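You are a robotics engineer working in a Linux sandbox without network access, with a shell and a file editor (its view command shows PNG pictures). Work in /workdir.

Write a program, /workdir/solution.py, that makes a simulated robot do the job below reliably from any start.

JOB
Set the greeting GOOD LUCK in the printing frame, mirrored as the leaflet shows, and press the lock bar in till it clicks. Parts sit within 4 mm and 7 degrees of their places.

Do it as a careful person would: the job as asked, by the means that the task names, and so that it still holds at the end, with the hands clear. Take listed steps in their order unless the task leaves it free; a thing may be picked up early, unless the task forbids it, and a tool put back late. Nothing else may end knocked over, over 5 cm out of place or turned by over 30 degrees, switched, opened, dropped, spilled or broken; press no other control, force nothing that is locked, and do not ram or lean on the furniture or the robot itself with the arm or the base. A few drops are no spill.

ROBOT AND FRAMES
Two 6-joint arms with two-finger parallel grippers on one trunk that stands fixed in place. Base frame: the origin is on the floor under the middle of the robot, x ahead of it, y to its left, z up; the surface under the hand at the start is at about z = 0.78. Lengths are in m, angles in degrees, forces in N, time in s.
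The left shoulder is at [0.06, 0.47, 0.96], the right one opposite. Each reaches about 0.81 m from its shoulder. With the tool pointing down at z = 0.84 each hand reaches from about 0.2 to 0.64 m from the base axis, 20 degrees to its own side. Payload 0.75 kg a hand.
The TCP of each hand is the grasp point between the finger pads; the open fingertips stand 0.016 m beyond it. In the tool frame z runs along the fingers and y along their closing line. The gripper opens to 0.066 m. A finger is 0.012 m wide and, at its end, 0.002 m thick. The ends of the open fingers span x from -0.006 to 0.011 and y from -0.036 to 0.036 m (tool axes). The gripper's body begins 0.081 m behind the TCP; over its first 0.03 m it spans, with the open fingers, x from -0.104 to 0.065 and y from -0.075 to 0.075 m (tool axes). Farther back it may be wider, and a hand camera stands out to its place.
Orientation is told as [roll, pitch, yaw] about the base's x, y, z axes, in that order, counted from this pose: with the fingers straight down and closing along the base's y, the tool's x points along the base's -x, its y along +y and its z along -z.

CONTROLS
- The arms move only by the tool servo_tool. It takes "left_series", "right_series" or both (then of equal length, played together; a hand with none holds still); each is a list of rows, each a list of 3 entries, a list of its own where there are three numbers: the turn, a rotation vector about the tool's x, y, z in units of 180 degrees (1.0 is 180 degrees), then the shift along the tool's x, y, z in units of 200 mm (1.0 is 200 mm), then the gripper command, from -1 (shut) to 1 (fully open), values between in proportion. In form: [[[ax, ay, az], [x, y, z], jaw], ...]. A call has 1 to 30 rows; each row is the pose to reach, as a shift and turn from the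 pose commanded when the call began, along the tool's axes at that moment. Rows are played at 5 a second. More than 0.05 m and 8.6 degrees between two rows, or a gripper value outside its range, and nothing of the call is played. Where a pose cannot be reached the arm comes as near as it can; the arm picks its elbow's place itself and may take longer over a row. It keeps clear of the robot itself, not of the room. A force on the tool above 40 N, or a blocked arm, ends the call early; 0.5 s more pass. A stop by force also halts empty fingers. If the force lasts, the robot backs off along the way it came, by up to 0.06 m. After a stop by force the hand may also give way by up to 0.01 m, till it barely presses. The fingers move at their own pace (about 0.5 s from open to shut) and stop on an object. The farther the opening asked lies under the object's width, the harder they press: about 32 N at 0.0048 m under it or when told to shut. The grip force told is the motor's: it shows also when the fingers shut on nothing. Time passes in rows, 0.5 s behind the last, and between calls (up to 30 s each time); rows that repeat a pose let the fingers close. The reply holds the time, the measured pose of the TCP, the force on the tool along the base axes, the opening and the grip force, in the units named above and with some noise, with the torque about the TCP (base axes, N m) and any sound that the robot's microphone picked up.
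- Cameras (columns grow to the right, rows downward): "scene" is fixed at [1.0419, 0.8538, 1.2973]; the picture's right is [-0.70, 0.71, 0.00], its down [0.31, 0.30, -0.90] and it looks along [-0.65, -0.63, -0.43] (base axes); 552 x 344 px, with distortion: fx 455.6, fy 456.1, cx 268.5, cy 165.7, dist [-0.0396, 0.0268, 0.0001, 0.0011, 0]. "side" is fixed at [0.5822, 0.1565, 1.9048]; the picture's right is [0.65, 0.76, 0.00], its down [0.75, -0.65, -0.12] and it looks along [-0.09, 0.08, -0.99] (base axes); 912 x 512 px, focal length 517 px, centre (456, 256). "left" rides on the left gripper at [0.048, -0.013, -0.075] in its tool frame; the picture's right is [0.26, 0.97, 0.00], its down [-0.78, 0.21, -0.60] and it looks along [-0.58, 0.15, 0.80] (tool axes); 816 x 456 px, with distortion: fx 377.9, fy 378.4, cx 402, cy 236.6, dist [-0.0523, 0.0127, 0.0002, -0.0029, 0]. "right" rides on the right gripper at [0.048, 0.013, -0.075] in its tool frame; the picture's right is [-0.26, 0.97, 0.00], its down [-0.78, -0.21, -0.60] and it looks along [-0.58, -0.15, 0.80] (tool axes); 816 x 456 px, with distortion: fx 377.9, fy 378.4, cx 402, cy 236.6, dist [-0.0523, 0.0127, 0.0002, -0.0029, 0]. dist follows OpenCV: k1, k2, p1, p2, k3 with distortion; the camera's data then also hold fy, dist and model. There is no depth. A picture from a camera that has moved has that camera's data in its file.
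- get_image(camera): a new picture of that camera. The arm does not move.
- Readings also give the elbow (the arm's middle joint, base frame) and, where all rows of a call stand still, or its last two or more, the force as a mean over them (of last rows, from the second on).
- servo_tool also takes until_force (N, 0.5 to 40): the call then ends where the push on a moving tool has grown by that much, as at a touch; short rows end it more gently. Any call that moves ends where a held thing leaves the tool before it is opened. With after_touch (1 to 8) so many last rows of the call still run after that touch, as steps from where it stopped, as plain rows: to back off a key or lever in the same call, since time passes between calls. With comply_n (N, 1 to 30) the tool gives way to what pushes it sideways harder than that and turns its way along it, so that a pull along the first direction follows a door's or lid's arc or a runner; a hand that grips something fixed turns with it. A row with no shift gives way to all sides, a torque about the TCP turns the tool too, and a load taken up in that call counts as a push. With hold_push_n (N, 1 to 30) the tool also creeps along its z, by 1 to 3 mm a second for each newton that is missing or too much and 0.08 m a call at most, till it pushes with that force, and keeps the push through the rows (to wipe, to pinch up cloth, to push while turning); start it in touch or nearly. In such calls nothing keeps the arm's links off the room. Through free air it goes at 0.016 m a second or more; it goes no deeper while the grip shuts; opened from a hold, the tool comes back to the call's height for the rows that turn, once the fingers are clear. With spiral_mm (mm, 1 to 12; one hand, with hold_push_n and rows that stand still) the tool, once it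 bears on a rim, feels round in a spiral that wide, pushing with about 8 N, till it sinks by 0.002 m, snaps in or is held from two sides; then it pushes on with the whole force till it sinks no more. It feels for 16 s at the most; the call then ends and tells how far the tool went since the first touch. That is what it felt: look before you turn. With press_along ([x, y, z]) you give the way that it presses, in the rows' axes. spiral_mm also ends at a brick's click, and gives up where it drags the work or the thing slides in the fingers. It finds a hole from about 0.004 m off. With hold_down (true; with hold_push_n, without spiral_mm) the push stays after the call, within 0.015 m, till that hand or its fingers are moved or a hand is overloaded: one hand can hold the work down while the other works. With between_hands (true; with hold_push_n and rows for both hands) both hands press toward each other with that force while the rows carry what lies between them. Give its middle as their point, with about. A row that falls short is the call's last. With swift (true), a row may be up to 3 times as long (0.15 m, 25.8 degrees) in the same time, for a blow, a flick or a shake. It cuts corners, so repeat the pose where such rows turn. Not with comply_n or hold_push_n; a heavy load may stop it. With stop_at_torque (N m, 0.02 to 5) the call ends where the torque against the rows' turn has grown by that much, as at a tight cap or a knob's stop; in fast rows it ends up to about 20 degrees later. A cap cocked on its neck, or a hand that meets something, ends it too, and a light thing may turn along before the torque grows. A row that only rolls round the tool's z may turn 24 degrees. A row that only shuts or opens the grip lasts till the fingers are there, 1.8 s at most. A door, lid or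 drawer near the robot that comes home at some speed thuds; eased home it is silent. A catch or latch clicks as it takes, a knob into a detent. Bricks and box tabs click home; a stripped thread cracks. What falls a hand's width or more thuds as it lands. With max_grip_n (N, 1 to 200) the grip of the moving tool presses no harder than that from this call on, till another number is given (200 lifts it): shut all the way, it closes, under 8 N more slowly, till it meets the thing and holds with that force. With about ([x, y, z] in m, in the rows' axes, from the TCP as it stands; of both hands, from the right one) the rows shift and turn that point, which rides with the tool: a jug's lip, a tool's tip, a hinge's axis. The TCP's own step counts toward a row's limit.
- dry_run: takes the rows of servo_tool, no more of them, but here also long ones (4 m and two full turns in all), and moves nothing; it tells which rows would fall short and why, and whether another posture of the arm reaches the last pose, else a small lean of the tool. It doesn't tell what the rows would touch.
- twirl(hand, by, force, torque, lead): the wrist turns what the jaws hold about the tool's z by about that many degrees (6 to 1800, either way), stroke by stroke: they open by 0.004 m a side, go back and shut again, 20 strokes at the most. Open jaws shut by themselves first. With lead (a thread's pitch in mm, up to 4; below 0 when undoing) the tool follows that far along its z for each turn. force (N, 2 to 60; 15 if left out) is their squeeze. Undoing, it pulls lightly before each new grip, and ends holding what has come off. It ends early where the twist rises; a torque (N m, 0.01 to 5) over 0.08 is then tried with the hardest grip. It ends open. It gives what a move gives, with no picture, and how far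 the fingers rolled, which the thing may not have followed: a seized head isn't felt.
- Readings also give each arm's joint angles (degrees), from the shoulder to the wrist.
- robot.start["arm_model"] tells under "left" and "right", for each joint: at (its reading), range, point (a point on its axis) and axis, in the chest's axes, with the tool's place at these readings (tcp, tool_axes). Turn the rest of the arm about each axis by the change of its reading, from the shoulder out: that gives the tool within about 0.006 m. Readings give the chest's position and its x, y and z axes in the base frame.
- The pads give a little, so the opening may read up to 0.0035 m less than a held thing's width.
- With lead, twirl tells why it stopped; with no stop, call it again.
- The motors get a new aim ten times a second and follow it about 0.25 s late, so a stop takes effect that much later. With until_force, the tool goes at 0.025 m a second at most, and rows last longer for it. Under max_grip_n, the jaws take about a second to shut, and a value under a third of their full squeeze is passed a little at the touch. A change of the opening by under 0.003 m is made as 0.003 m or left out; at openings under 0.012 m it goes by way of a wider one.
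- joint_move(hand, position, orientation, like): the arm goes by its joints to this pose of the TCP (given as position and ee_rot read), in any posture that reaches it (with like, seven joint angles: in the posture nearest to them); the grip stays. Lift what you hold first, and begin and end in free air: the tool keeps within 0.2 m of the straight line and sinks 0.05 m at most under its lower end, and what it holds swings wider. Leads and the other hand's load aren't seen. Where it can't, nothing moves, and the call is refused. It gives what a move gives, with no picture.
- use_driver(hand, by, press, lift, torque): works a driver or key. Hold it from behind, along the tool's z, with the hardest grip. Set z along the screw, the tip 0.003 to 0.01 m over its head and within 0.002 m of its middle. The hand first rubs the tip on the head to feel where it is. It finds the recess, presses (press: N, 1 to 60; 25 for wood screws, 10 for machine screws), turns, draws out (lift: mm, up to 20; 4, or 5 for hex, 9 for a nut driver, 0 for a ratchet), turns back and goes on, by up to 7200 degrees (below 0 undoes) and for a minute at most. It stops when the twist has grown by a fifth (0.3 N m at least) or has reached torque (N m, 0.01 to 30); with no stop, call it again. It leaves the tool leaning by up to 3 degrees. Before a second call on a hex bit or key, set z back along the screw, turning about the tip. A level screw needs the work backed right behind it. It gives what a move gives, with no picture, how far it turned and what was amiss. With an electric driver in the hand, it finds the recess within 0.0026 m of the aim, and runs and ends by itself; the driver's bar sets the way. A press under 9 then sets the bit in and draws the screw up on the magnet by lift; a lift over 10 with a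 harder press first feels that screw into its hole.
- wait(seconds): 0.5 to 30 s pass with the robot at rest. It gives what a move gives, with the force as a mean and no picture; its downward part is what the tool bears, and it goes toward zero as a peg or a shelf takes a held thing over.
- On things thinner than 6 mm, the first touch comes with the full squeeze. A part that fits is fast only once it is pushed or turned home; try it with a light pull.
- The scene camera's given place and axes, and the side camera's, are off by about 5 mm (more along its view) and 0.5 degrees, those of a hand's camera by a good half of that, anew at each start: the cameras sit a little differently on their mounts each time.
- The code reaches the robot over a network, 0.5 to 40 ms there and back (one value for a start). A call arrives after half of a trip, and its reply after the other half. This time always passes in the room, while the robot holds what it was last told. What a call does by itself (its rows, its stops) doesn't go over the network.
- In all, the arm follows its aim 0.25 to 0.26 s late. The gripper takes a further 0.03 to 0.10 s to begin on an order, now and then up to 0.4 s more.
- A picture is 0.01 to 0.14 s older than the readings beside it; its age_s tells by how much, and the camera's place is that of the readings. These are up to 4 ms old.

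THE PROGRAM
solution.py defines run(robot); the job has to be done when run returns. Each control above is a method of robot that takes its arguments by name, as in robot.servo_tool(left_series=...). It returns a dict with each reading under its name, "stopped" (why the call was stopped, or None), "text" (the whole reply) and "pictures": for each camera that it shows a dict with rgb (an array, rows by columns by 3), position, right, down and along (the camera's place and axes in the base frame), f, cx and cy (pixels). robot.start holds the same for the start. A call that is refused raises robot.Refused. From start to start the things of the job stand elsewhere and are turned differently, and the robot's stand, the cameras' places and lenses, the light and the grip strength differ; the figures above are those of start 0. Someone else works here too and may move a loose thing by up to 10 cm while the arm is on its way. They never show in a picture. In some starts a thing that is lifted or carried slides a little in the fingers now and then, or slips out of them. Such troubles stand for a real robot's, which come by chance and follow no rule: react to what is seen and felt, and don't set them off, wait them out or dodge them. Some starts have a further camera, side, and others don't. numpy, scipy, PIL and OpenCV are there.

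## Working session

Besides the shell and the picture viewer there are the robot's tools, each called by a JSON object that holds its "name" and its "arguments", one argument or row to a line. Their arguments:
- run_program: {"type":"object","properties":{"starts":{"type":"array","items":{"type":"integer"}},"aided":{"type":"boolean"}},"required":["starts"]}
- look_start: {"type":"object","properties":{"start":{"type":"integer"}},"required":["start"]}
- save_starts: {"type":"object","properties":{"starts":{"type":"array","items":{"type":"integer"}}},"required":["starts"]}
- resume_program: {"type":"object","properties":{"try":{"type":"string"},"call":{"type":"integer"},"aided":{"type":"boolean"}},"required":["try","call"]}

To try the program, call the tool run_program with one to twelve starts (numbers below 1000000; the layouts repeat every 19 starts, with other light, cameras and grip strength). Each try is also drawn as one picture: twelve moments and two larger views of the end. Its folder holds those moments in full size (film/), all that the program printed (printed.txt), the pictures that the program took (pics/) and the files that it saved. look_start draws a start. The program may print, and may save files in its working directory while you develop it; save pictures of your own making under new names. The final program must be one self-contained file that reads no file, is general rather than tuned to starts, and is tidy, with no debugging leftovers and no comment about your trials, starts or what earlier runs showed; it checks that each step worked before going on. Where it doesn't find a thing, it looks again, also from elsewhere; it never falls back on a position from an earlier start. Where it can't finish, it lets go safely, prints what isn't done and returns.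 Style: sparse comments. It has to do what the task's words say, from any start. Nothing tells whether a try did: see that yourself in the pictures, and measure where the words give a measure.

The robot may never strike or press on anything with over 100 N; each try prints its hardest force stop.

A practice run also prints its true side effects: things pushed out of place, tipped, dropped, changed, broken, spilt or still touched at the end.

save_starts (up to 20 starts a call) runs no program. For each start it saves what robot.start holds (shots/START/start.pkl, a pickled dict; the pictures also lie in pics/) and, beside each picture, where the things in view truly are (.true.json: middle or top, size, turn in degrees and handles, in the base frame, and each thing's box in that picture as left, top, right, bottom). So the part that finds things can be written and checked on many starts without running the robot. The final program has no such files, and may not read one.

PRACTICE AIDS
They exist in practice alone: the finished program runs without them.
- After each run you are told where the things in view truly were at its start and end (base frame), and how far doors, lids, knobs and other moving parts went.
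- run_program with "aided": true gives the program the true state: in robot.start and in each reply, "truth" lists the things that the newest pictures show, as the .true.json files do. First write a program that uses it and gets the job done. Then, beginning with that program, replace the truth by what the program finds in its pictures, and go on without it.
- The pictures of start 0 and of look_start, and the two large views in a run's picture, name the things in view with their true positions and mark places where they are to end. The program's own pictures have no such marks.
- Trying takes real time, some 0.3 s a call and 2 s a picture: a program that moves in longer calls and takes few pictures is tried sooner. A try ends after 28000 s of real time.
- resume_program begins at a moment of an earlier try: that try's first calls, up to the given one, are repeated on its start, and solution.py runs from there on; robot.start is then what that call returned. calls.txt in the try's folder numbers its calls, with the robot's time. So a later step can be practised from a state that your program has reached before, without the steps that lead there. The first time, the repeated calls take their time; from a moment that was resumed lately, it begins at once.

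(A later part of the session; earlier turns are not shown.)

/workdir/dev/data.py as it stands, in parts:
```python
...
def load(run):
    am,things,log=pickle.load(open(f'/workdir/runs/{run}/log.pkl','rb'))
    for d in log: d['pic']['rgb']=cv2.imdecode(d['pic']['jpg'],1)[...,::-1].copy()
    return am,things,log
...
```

View /workdir/pics/m.png

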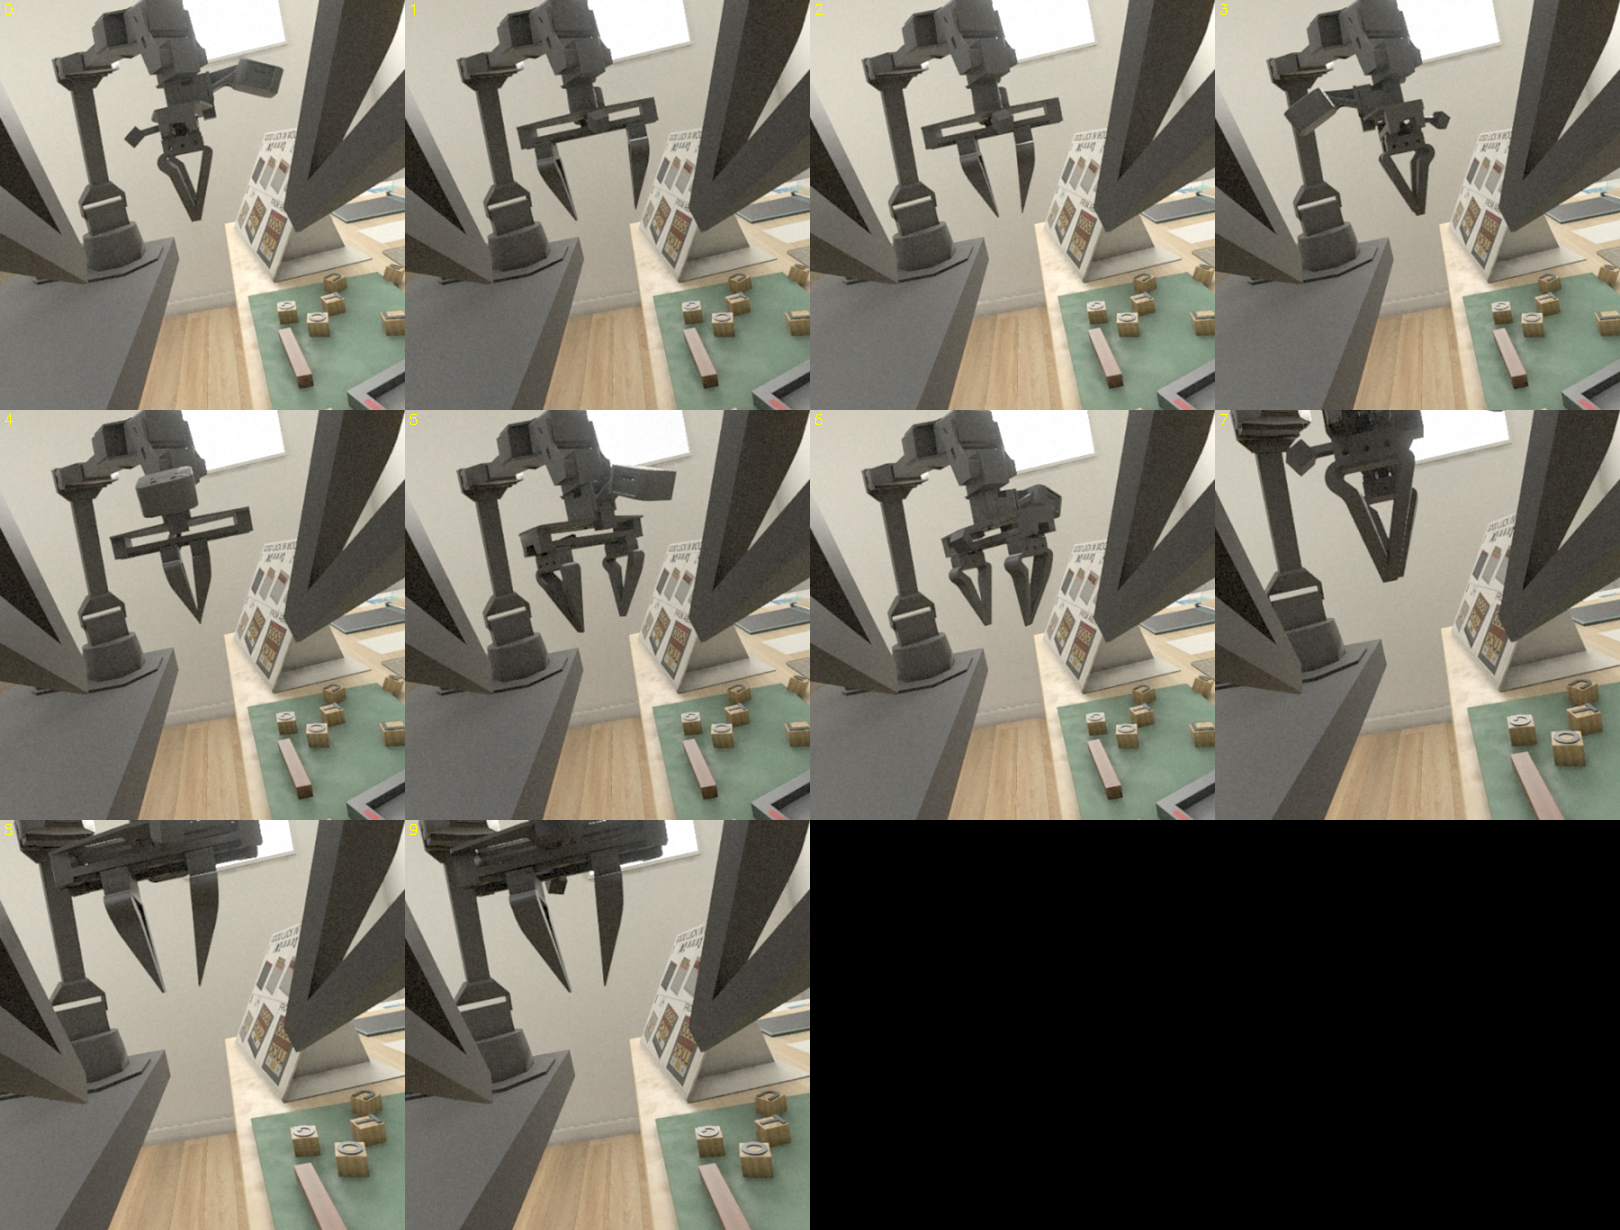

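```bash
cd /workdir; ls; ls dev runs shots | head -80; cat dev/arm0.py
```

```text
dev
dump.py
pics
runs
shots
solution.py
start0
dev:
006_start4_left_err.pkl
006_start4_lin.pkl
006_start4_poses.pkl
006_start4_right_err.pkl
006_start4_sqrt.pkl
006_start4_srgb.pkl
006_start9_left_err.pkl
006_start9_lin.pkl
006_start9_poses.pkl
006_start9_right_err.pkl
006_start9_sqrt.pkl
006_start9_srgb.pkl
an1.py
an2.py
an3.py
arm0.py
data.py
fit1.py
fit2.py
kin.py
leaf.py
o4.txt
o9.txt
vis0.py

runs:
002_start4
003_start4
004_start5
005_start4
006_start4
006_start9
007_start2
007_start24
007_start3

shots:
0
1
10
11
12
13
14
15
16
17
18
2
3
4
5
6
7
8
9
import numpy as np, cv2, pickle, time
from scipy.spatial.transform import Rotation as Rot
DOWN=np.diag([-1.,1,-1])
def rot_of(e): return Rot.from_euler('xyz',e,degrees=True).as_matrix()@DOWN
def euler_of(R): return Rot.from_matrix(R@DOWN).as_euler('xyz',degrees=True)
def rv(v): return Rot.from_rotvec(v).as_matrix()
def rz(a): return rv(np.multiply.outer(a,[0,0,1.]))
def ry(a): return rv(np.multiply.outer(a,[0,1.,0]))
def rlog(R): return Rot.from_matrix(R).as_rotvec()
def wrap(a): return (a+np.pi)%(2*np.pi)-np.pi
L1=np.hypot(.06,.3);A1=np.arctan2(.06,.3);L2=.3;L3=.1997
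class Arm:
    def __init__(s,robot,name,log):
        s.robot=robot;s.name=name;s.side=1 if name=='left' else -1;s.S=np.array([.06,.47*s.side,.96]);s.log=log
        s.read(robot.start); s.qc=s.q+s.sag(s.q); s.jaw=1; s.bias=np.zeros((2,6))
    def fk(s,q):
        F=rz(q[0])@ry(q[1]+q[2]);R=F@rz(q[3])@ry(q[4])@rz(q[5])
        e=s.S+L1*(rz(q[0])@ry(q[1]+A1))[:,2]
        return e+L2*F[:,2]+L3*R[:,2],R
    def ik(s,p,R):
        w=p-L3*R[:,2]-s.S;d=np.linalg.norm(w);r=np.hypot(w[0],w[1])
        c=np.arccos(np.clip((d*d-L1*L1-L2*L2)/(2*L1*L2),-1,1))
        a=np.arctan2(r,w[2])-np.arctan2(L2*np.sin(c),L1+L2*np.cos(c));h=np.arctan2(w[1],w[0])
        M=(rz(h)@ry(a+c)).T@R
        return np.array([h,a-A1,c+A1,np.arctan2(M[1,2],M[0,2]),np.arccos(M[2,2]),np.arctan2(M[2,1],-M[2,0])])
    def sag(s,q):
        a=q[1]+A1;b=q[1]+q[2];t=np.sin(b+q[4])
        return np.radians([0,-(0.95*np.sin(a)+0.42*np.sin(b)+0.1*t),-(0.6*np.sin(b)+0.15*t),0,0.2,0])
    def band(s,q):
        return np.radians([.17,.1,.05,.1,.28,.22])+0.72*np.abs(s.sag(q))*[0,1,1,0,0,0]
    def read(s,r):
        s.r=r;s.q=s.ik(np.array(r[s.name+'_position']),rot_of(r[s.name+'_ee_rot']));s.width=r[s.name+'_width']
    def rec(s,tag,**kw): s.log.append(dict(hand=s.name,tag=tag,q=s.q.copy(),qc=s.qc.copy(),r={k:v for k,v in s.r.items() if k not in('pictures','truth')},**kw))
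    def jm(s,p,R):
        q0=s.q;q=s.ik(np.array(p),R);s.qc=q+s.sag(q);p,R=s.fk(s.qc)
        s.read(s.robot.joint_move(hand=s.name,position=p.tolist(),orientation=euler_of(R).tolist()));s.rec('jm',q0=q0,qt=q)
    def send(s,qs,jaw=None,**kw):
        p0,R0=s.fk(s.qc);rows=[]
        if jaw is not None:s.jaw=jaw
        for q in qs:
            p,R=s.fk(q);rows.append([(rlog(R0.T@R)/np.pi).tolist(),(R0.T@(p-p0)/.2).tolist(),s.jaw])
        s.read(s.robot.servo_tool(**{s.name+'_series':rows},**kw));s.qc=qs[-1]
    def line(s,p,R,step=.004,relax=0,hold=1,tag='line'):
        p0,R0=s.fk(s.q);w=rlog(R@R0.T);n=int(np.ceil(max(np.linalg.norm(p-p0)/step,np.linalg.norm(w)/.1,1)));q0=s.q
        prev=s.q;e=s.qc-s.q-s.sag(s.q);qs=[]
        for f in np.arange(1,n+1)/n:
            q=s.ik(p0+f*(p-p0),rv(f*w)@R0);d=q-prev;mv=np.abs(d)>np.radians(.02)
            e=np.where(mv,np.sign(d)*s.band(q),e);prev=np.where(mv,q,prev);qs.append(q+s.sag(q)+e)
        qe=qs[-1];qs+=[qs[-1]]*hold
        if relax: qs.append(qs[-1]-relax*e)
        s.send(qs);s.rec(tag,q0=q0,qt=q,qe=qe)
        return (s.fk(s.q)[0]-p)*1000
    def grip(s,j,n=3,**kw): s.send([s.qc]*n,j,**kw);s.rec('grip')
    def shot(s,tag,cam=None):
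        cam=cam or s.name;r=s.robot.get_image(camera=cam);pic=dict(r['pictures'][cam]);pic['jpg']=cv2.imencode('.png',pic.pop('rgb')[...,::-1])[1]
        s.rec(tag,pic=pic)
def ori(yaw,pitch=0): return rz(np.radians(yaw))@ry(np.radians(pitch))@DOWN
```

```bash
cd /workdir; cat dev/vis0.py; cat dev/data.py; cat dump.py
```

```text
import numpy as np, cv2
from scipy.spatial.transform import Rotation as Rot
from kin import *
def rz(a): return rv([0,0,a])
class View:
    def __init__(s,pic,hand,width):
        s.rgb=pic['rgb']; s.hand=hand; s.width=width
        s.img=np.sqrt(s.rgb.astype(np.float32)/255+0.01)
        s.lin=s.rgb.astype(np.float32)/255
        s.f=np.array([pic['f'],pic.get('fy',pic['f'])]); s.c=np.array([pic['cx'],pic['cy']]); s.d=np.array(pic.get('dist',np.zeros(5)))
        U,_,V=np.linalg.svd(np.array([pic['right'],pic['down'],pic['along']]).T)
        s.Rk=U@V; s.tk=np.array(pic['position']); s.R=s.Rk.copy(); s.t=s.tk.copy()
        m=np.zeros(s.rgb.shape[:2],np.uint8)
        if hand=='left': polys=[[(-5,135),(290,110),(292,175),(140,460),(-5,460)],[(505,215),(530,178),(820,335),(820,460),(545,460)]]
        else: polys=[[(-5,325),(290,178),(318,220),(278,460),(-5,460)],[(530,118),(820,135),(820,460),(680,460),(530,175)]]
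        for p in polys: cv2.fillPoly(m,[np.array(p,np.int32)],1)
        s.free=m==0
    def cam(s,P): return (P-s.t)@s.R
    def pix(s,C):
        z=np.maximum(C[...,2],1e-3); x=np.clip(C[...,0]/z,-2,2); y=np.clip(C[...,1]/z,-2,2); r=x*x+y*y
        k1,k2,p1,p2,k3=s.d; k=1+r*(k1+r*(k2+r*k3))
        return np.stack([x*k+2*p1*x*y+p2*(r+2*x*x),y*k+p1*(r+2*y*y)+2*p2*x*y],-1)*s.f+s.c
    def project(s,P): return s.pix(s.cam(P))
class Shape:
    def __init__(s): s.rows=[]; s.boxes=[]; s.tags=[]
    def edge(s,a,b,n1,n2,w1,w2,n,tag,convex=True):
        a,b=np.array(a,float),np.array(b,float); t=(b-a)/np.linalg.norm(b-a)
        for f in np.linspace(.08,.92,n): s.rows.append(np.r_[a+f*(b-a),t,n1,n2,w1,w2,convex]); s.tags.append(tag)
    def box(s,c,size,n,tag,solid=True,bottom=True):
        c=np.array(c,float);h=np.array(size)/2;I=np.eye(3)
        if solid: s.boxes.append((c,h))
        for k in range(3):
            i,j=(k+1)%3,(k+2)%3
            for a in(-1,1):
                for b in(-1,1):
                    m=c+a*h[i]*I[i]+b*h[j]*I[j]
                    low=m[2]<c[2]-1e-6
                    if low and not bottom: continue
                    s.edge(m-h[k]*I[k],m+h[k]*I[k],a*I[i],b*I[j],-2*b*h[j]*I[j],-2*a*h[i]*I[i],n[k],tag+('_b' if low else '_v' if k==2 else '_t'))
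    def flat(s,pts,n,tag):
        for a,b in zip(pts,np.roll(pts,-1,0)): s.edge(a,b,[0,0,1],[0,0,1],[1,1,1],[1,1,1],n if np.linalg.norm(np.subtract(a,b))>0.01 else 2,tag)
    def done(s):
        A=np.array(s.rows); s.P,s.T,s.N1,s.N2,s.W1,s.W2=[A[:,3*i:3*i+3] for i in range(6)]; s.convex=A[:,18]>0; s.tags=np.array(s.tags); return s
def rect(w,h,z,cy=0): return np.array([[-w/2,cy-h/2,z],[w/2,cy-h/2,z],[w/2,cy+h/2,z],[-w/2,cy+h/2,z]])
def make(name,p):
    s=Shape()
    if name=='board': s.box([0,0,.0045],[p['bw'],p['bh'],.009],[60,30,1],'board',bottom=False)
    elif name=='frame':
        W,H,Z,w,h,F=p['fw'],p['fh'],p['fz'],p['iw'],p['ih'],p['floor']
        s.box([0,0,Z/2],[W,H,Z],[24,24,4],'fo',solid=False)
        s.boxes+=[(np.array([0,0,F/2]),np.array([W,H,F])/2)]
        for sg in(-1,1):
            s.boxes+=[(np.array([sg*(W+w)/4,0,Z/2]),np.array([(W-w)/2,H,Z])/2),(np.array([0,sg*(H+h)/4,Z/2]),np.array([W,(H-h)/2,Z])/2)]
        c=rect(w,h,Z)
        for a,b in zip(c,np.roll(c,-1,0)):
            o=(a+b)/2*[1,1,0];o/=np.linalg.norm(o); dz=np.array([0,0,F-Z])
            s.edge(a,b,[0,0,1],-o,o*.012,dz,20,'fi_t')
            s.edge(a+dz,b+dz,[0,0,1],-o,-o*.05,-dz,20,'fi_b',False)
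        s.flat(rect(p['sw'],p['sh'],p['sz'],p['sy']),20,'stripe')
    elif name=='spacer': s.box([0,0,p['spz']/2],[p['spw'],p['sph'],p['spz']],[24,5,5],'sp')
    elif name=='lock':
        s.box([0,0,p['lz']/2],[p['lw'],p['lh'],p['lz']],[24,5,4],'lk')
        s.box([0,0,(p['lz']+p['kz'])/2],[p['kw'],p['kh'],p['kz']-p['lz']],[8,4,3],'knob')
        for sg in(-1,1):
            a=np.arange(10)*np.pi/5; pts=np.c_[sg*p['rx']+p['rr']*np.cos(a),p['rr']*np.sin(a),np.full(10,p['rz'])]
            for q,t in zip(pts,a): s.rows.append(np.r_[q,-np.sin(t),np.cos(t),0,0,0,1,0,0,1,np.ones(6),1]); s.tags.append('rivet')
    else:
        s.box([0,0,p['bz']/2],[p['w'+name],p['bd'],p['bz']],[9,9,7],'blk')
    return s.done()
class Body:
    def __init__(s,name,R,t,p): s.name=name;s.R=R;s.t=t;s.shape=make(name,p);s.R0=R.copy();s.t0=t.copy(); s.rest=True
def visible(v,bodies):
    out=[]
    for bi,b in enumerate(bodies):
        S=b.shape;P=S.P@b.R.T+b.t; e=(v.t-b.t)@b.R-S.P
        f1=(e*S.N1).sum(1)>0;f2=(e*S.N2).sum(1)>0
        ok=np.where(S.convex,f1|f2,f1&f2); C=v.cam(P); uv=v.pix(C)
        ok&=(C[:,2]>0.03)&(uv[:,0]>6)&(uv[:,0]<809)&(uv[:,1]>6)&(uv[:,1]<449)
        i=np.nonzero(ok)[0]; i=i[v.free[uv[i,1].astype(int),uv[i,0].astype(int)]]
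        if not len(i): continue
        P=P[i];uv=uv[i]; t=v.project(P+1e-4*S.T[i]@b.R.T)-uv; L=np.linalg.norm(t,axis=1); n=np.c_[-t[:,1],t[:,0]]/L[:,None]
        ok=L/1e-4*C[i,2]/v.f[0]>0.25
        for f,W in((f1,S.W1),(f2,S.W2)):
            wd=np.abs(((v.project(P+W[i]@b.R.T)-uv)*n).sum(1)); ok&=~f[i]|(wd>3.5)|(W[i,0]==1)
        for o in bodies:
            O=(P-o.t)@o.R; D=(v.t-o.t)@o.R-O
            for c,h in o.shape.boxes:
                hh=h-2e-4 if o is b or o.name=='board' else h+5e-4
                a=(c-hh-O)/D;bb=(c+hh-O)/D
                lo=np.minimum(a,bb).max(1);hi=np.maximum(a,bb).min(1); ok&=~((hi>lo)&(hi>0.005))
        out.append((bi,i[ok],uv[ok],n[ok]))
    return out
def search(v,uv,n,r,img=None):
    img=v.img if img is None else img
    st=np.arange(-r-1,r+1.01,0.5); t=np.c_[n[:,1],-n[:,0]]
    prof=0
    for k in(-1.2,0,1.2):
        q=(uv[:,None]+st[None,:,None]*n[:,None]+k*t[:,None]).astype(np.float32)
        prof=prof+cv2.remap(img,q[...,0],q[...,1],cv2.INTER_CUBIC,borderMode=cv2.BORDER_REPLICATE)/3
    g=np.linalg.norm(prof[:,3:]-prof[:,:-3],axis=2); x=(st[3:]+st[:-3])/2
    pk=np.zeros_like(g,bool); pk[:,1:-1]=(g[:,1:-1]>=g[:,:-2])&(g[:,1:-1]>g[:,2:])
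    sc=np.where(pk,g*np.exp(-0.5*(x/(0.7*r))**2),0); j=np.clip(sc.argmax(1),1,len(x)-2); i=np.arange(len(j))
    a,b,c=g[i,j-1],g[i,j],g[i,j+1]
    return x[j]+0.25*(a-c)/np.minimum(a-2*b+c,-1e-6), np.where(sc[i,j]>0,b,0)
def coarse(v,bodies):
    vis=visible(v,bodies); P=np.vstack([(bodies[b].shape.P[i]@bodies[b].R.T+bodies[b].t) for b,i,_,_ in vis]); n=np.vstack([x[3] for x in vis])
    ang=np.round(np.arctan2(n[:,1],n[:,0])/np.pi*8).astype(int)%8
    im=cv2.GaussianBlur(v.img,(0,0),1); gx=cv2.Sobel(im,-1,1,0)/8;gy=cv2.Sobel(im,-1,0,1)/8
    E=[]
    for k in range(8):
        a=k*np.pi/8; e=np.linalg.norm(gx*np.cos(a)+gy*np.sin(a),axis=2)-np.linalg.norm(-gx*np.sin(a)+gy*np.cos(a),axis=2)
        e=np.clip(e/0.025,0,1)*v.free; E.append(cv2.GaussianBlur(cv2.dilate(e.astype(np.float32),np.ones((5,5))),(0,0),1.5))
    E=np.array(E); C=v.cam(P); best=(-1,)
    g=np.radians(np.arange(-7,7.1,0.5))
    for roll in np.radians(np.arange(-6,6.1,1.5)):
        W=np.array([[a,b,roll] for a in g for b in g]); Rs=Rot.from_rotvec(W).as_matrix()
        uv=v.pix(C[::2]@Rs); sc=E[ang[::2],np.clip(uv[...,1],0,455).astype(int),np.clip(uv[...,0],0,815).astype(int)].mean(1)
        if sc.max()>best[0]: best=(sc.max(),Rs[sc.argmax()])
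    v.R=v.R@best[1]; return best[0]
def matches(v,bodies,r,img=None):
    out=[]
    for bi,i,uv,n in visible(v,bodies):
        if len(i):
            d,g=search(v,uv,n,r,img); k=g>0.02
            out.append((bi,i[k],uv[k]+d[k,None]*n[k],n[k],np.minimum(g[k]/0.08,1)))
    return out
def bundle(views,bodies,p,free,r,sig,its=3,movebodies=True,lin=False):
    M=[matches(v,bodies,r,v.lin if lin else None) for v in views]; nv,nb=len(views),len(bodies); N=6*(nv+nb)+len(free)
    dS={}
    for k in free:
        q=dict(p);q[k]+=1e-5
        dS[k]={nm:(make(nm,q).P-make(nm,p).P)/1e-5 for nm in {b.name for b in bodies}}
    for it in range(its):
        H=np.zeros((N,N));g=np.zeros(N);res=[]
        for vi,(v,ms) in enumerate(zip(views,M)):
            for bi,i,m,n,w in ms:
                b=bodies[bi];P=b.shape.P[i]@b.R.T+b.t;C=v.cam(P);e=((m-v.pix(C))*n).sum(1)
                G=np.c_[n,-(n*C[:,:2]).sum(1)/C[:,2]]*v.f[0]/C[:,2:]@v.R.T
                J=np.c_[-G,-np.cross(P-v.t,G),G,np.cross(P-b.t,G)]
                if free: J=np.c_[J,np.array([((dS[k][b.name][i]@b.R.T)*G).sum(1) for k in free]).T]
                ix=np.r_[6*vi+np.arange(6),6*(nv+bi)+np.arange(6),6*(nv+nb)+np.arange(len(free))].astype(int)
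                ww=w/(1+(e/sig)**2)**2/0.5**2
                H[np.ix_(ix,ix)]+=J.T@(J*ww[:,None]);g[ix]+=J.T@(ww*e); res.append((vi,b.shape.tags[i],e,w))
            ix=6*vi+np.arange(6);pw=1/np.r_[[.015]*3,[.08]*3]**2
            H[ix,ix]+=pw;g[ix]+=pw*np.r_[v.tk-v.t,Rot.from_matrix(v.Rk@v.R.T).as_rotvec()]
            v.H=H[np.ix_(ix,ix)].copy()
        for bi,b in enumerate(bodies):
            ix=6*(nv+bi)+np.arange(6);pw=1/(np.r_[3e-4,3e-4,1e-5,1e-4,1e-4,.006] if b.rest else np.r_[[.003]*3,[.1]*3])**2
            if not movebodies: pw=pw*0+1e14
            H[ix,ix]+=pw;g[ix]+=pw*np.r_[b.t0-b.t,Rot.from_matrix(b.R0@b.R.T).as_rotvec()]
        ix=np.arange(6*(nv+nb),N);H[ix,ix]+=1/.002**2
        d=np.linalg.solve(H,g)
        for k,o in enumerate(views+bodies): o.t=o.t+d[6*k:6*k+3];o.R=rv(d[6*k+3:6*k+6])@o.R
        for k,x in zip(free,d[6*(nv+nb):]): p[k]+=x
        if free:
            for b in bodies: b.shape=make(b.name,p)
    return res
def draw(v,bodies,s=2):
    im=cv2.resize(v.rgb,None,fx=s,fy=s,interpolation=cv2.INTER_CUBIC)
    for bi,i,uv,n in visible(v,bodies):
        for u in uv: cv2.circle(im,tuple(np.round(((u+.5)*s-.5)*16).astype(int)),16,(255,0,255),-1,cv2.LINE_AA,4)
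    return im
P0=dict(bw=.5,bh=.22,fw=.115,fh=.110,fz=.016,iw=.091,ih=.086,floor=.004,sw=.081,sh=.006,sz=.0162,sy=.049,spw=.09,sph=.016,spz=.016,lw=.09,lh=.018,lz=.012,kw=.028,kh=.012,kz=.022,rx=.03,rr=.003,rz=.0122,bd=.025,bz=.021,wg=.022,wo=.023,wd=.022,wl=.02,wu=.024,wc=.022,wk=.025,wt=.021,wq=.024,wp=.02)
def from_truth(things,p):
    B=[]
    for t in things:
        nm=t['name']; nm=nm[7] if nm.startswith('letter') else {'printing frame':'frame','project board':'board','spacer bar':'spacer','lock bar':'lock'}.get(nm)
        if nm is None or t['tilt']>0: continue
        B.append(Body(nm,rz(np.radians(t['yaw'])),np.r_[t['centre'][:2],t['foot_top_z'][0]],p))
    return B
import pickle,cv2,numpy as np
def load(run):
    am,things,log=pickle.load(open(f'/workdir/runs/{run}/log.pkl','rb'))
    for d in log: d['pic']['rgb']=cv2.imdecode(d['pic']['jpg'],1)[...,::-1].copy()
    return am,things,log
def montage(ims,cols,out,scale=1,labels=None):
    ims=[cv2.resize(np.ascontiguousarray(i),None,fx=scale,fy=scale,interpolation=cv2.INTER_AREA if scale<1 else cv2.INTER_CUBIC) if scale!=1 else np.ascontiguousarray(i).copy() for i in ims]
    H=max(i.shape[0] for i in ims);W=max(i.shape[1] for i in ims)
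    ims=[cv2.copyMakeBorder(i,0,H-i.shape[0],0,W-i.shape[1],cv2.BORDER_CONSTANT) for i in ims]
    if labels is not None:
        for i,l in zip(ims,labels): cv2.putText(i,str(l),(3,14),0,0.5,(255,255,0),1)
    while len(ims)%cols: ims.append(np.zeros_like(ims[0]))
    cv2.imwrite('/workdir/pics/'+out,np.vstack([np.hstack(ims[i:i+cols]) for i in range(0,len(ims),cols)])[...,::-1])
import json,glob,pickle,sys
for s in range(19):
    th={}
    for f in sorted(glob.glob(f'shots/{s}/pics/*.true.json')):
        for t in json.load(open(f))['things']:
            th[(t['name'],tuple(t['centre']))]=t
    d=pickle.load(open(f'shots/{s}/start.pkl','rb'))
    print('START',s,list(d['pictures'].keys()),d['left_position'],d['right_position'],d['chest position'], d['arm_model']['left']['point'][1])
    for k,t in sorted(th.items()):
        print('   ',t['name'],t['centre'],t.get('size'),t.get('yaw'),t.get('tilt'),t.get('foot_top_z'))
```

View /workdir/start0/pics/000_side.png

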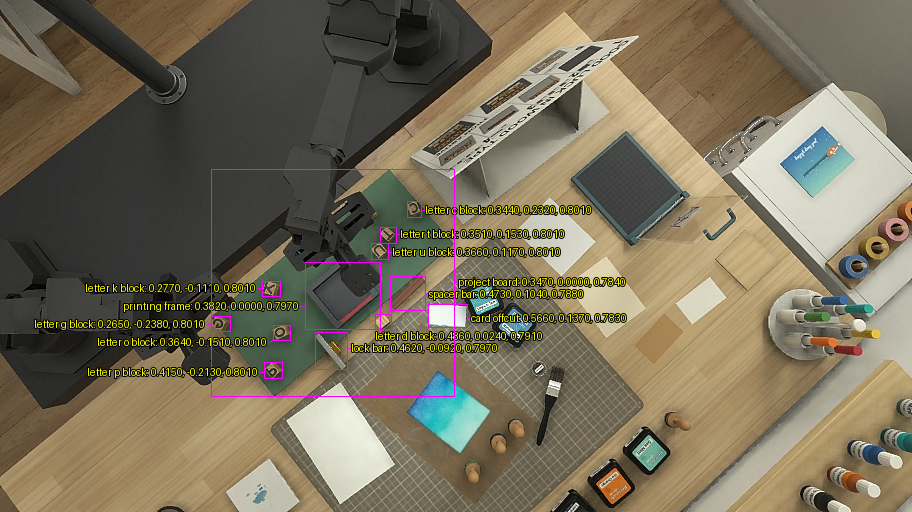

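```bash
cd /workdir; cat > dump2.py <<'E'
import json,glob,pickle,sys
for s in range(19):
    th={}
    for f in sorted(glob.glob(f'shots/{s}/pics/*.true.json')):
        for t in json.load(open(f))['things']:
            th[(t['name'],tuple(t['centre']))]=t
    o=[]
    for k,t in sorted(th.items()):
        n=t['name']
        n=n[7].upper() if n.startswith('letter') else {'printing frame':'FRAME','project board':'board','spacer bar':'sp','lock bar':'lock'}.get(n,n)
        c=t['centre']
        o.append(f"{n}({c[0]*1000:.0f},{c[1]*1000:.0f},{(c[2]-.78)*1000:.0f} y{t.get('yaw'):.0f}"+(f" T{t['tilt']:.0f}" if t.get('tilt') else '')+')')
    print(s,' '.join(o))
E
python3 dump2.py; python3 -c "
import json
d=json.load(open('shots/0/pics/000_side.true.json'));print(d.keys());print(d['things'][0]);print([t for t in d['things'] if 'lock' in t['name']])"
```

```text
dict_keys(['time_s', 'things'])
{'name': 'printing frame', 'centre': [0.382, 0.0, 0.797], 'size': [0.115, 0.11, 0.016], 'yaw': -90.0, 'tilt': 0, 'foot_top_z': [0.789, 0.805], 'box': [305, 262, 380, 329]}
[{'name': 'letter g block', 'centre': [0.265, -0.238, 0.801], 'size': [0.022, 0.025, 0.023], 'yaw': 112.0, 'tilt': 0, 'foot_top_z': [0.789, 0.812], 'box': [211, 316, 230, 331]}, {'name': 'letter o block', 'centre': [0.364, -0.151, 0.801], 'size': [0.023, 0.025, 0.023], 'yaw': 165.0, 'tilt': 0, 'foot_top_z': [0.789, 0.812], 'box': [273, 325, 290, 340]}, {'name': 'letter o block', 'centre': [0.266, 0.006, 0.801], 'size': [0.023, 0.025, 0.023], 'yaw': 129.0, 'tilt': 0, 'foot_top_z': [0.789, 0.812]}, {'name': 'letter d block', 'centre': [0.486, 0.024, 0.791], 'size': [0.022, 0.025, 0.023], 'yaw': 0.0, 'tilt': 90, 'foot_top_z': [0.78, 0.801], 'box': [375, 314, 391, 329]}, {'name': 'letter l block', 'centre': [0.278,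 0.08, 0.801], 'size': [0.02, 0.025, 0.023], 'yaw': -152.0, 'tilt': 0, 'foot_top_z': [0.789, 0.812]}, {'name': 'letter u block', 'centre': [0.366, 0.117, 0.801], 'size': [0.024, 0.025, 0.023], 'yaw': -89.0, 'tilt': 0, 'foot_top_z': [0.789, 0.812], 'box': [371, 243, 388, 259]}, {'name': 'letter c block', 'centre': [0.344, 0.232, 0.801], 'size': [0.022, 0.025, 0.023], 'yaw': 72.0, 'tilt': 0, 'foot_top_z': [0.789, 0.812], 'box': [407, 201, 421, 217]}, {'name': 'letter k block', 'centre': [0.277, -0.111, 0.801], 'size': [0.025, 0.025, 0.023], 'yaw': -147.0, 'tilt': 0, 'foot_top_z': [0.789, 0.812], 'box': [262, 281, 280, 296]}, {'name': 'lock bar', 'centre': [0.462, -0.092, 0.797], 'size': [0.09, 0.018, 0.022], 'yaw': 178.0, 'tilt': 90, 'foot_top_z': [0.783, 0.812], 'box': [315, 332, 347, 369]}, {'name': 'letter t block', 'centre': [0.351, 0.153, 0.801], 'size': [0.021, 0.025, 0.023], 'yaw': -83.0, 'tilt': 0, 'foot_top_z': [0.789, 0.812], 'box': [380, 227, 396, 243]}, {'name': 'letter q block', 'centre': [0.287, 0.153, 0.801], 'size': [0.024, 0.025, 0.023], 'yaw': -98.0, 'tilt': 0, 'foot_top_z': [0.789, 0.812]}, {'name': 'letter p block', 'centre': [0.415, -0.213, 0.801], 'size': [0.02, 0.025, 0.023], 'yaw': -88.0, 'tilt': 0, 'foot_top_z': [0.789, 0.812], 'box': [264, 362, 282, 378]}]Traceback (most recent call last):
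  File "/workdir/dump2.py", line 12, in <module>
    o.append(f"{n}({c[0]*1000:.0f},{c[1]*1000:.0f},{(c[2]-.78)*1000:.0f} y{t.get('yaw'):.0f}"+(f" T{t['tilt']:.0f}" if t.get('tilt') else '')+')')
                                                                          ^^^^^^^^^^^^^^^^^^
TypeError: unsupported format string passed to NoneType.__format__
```

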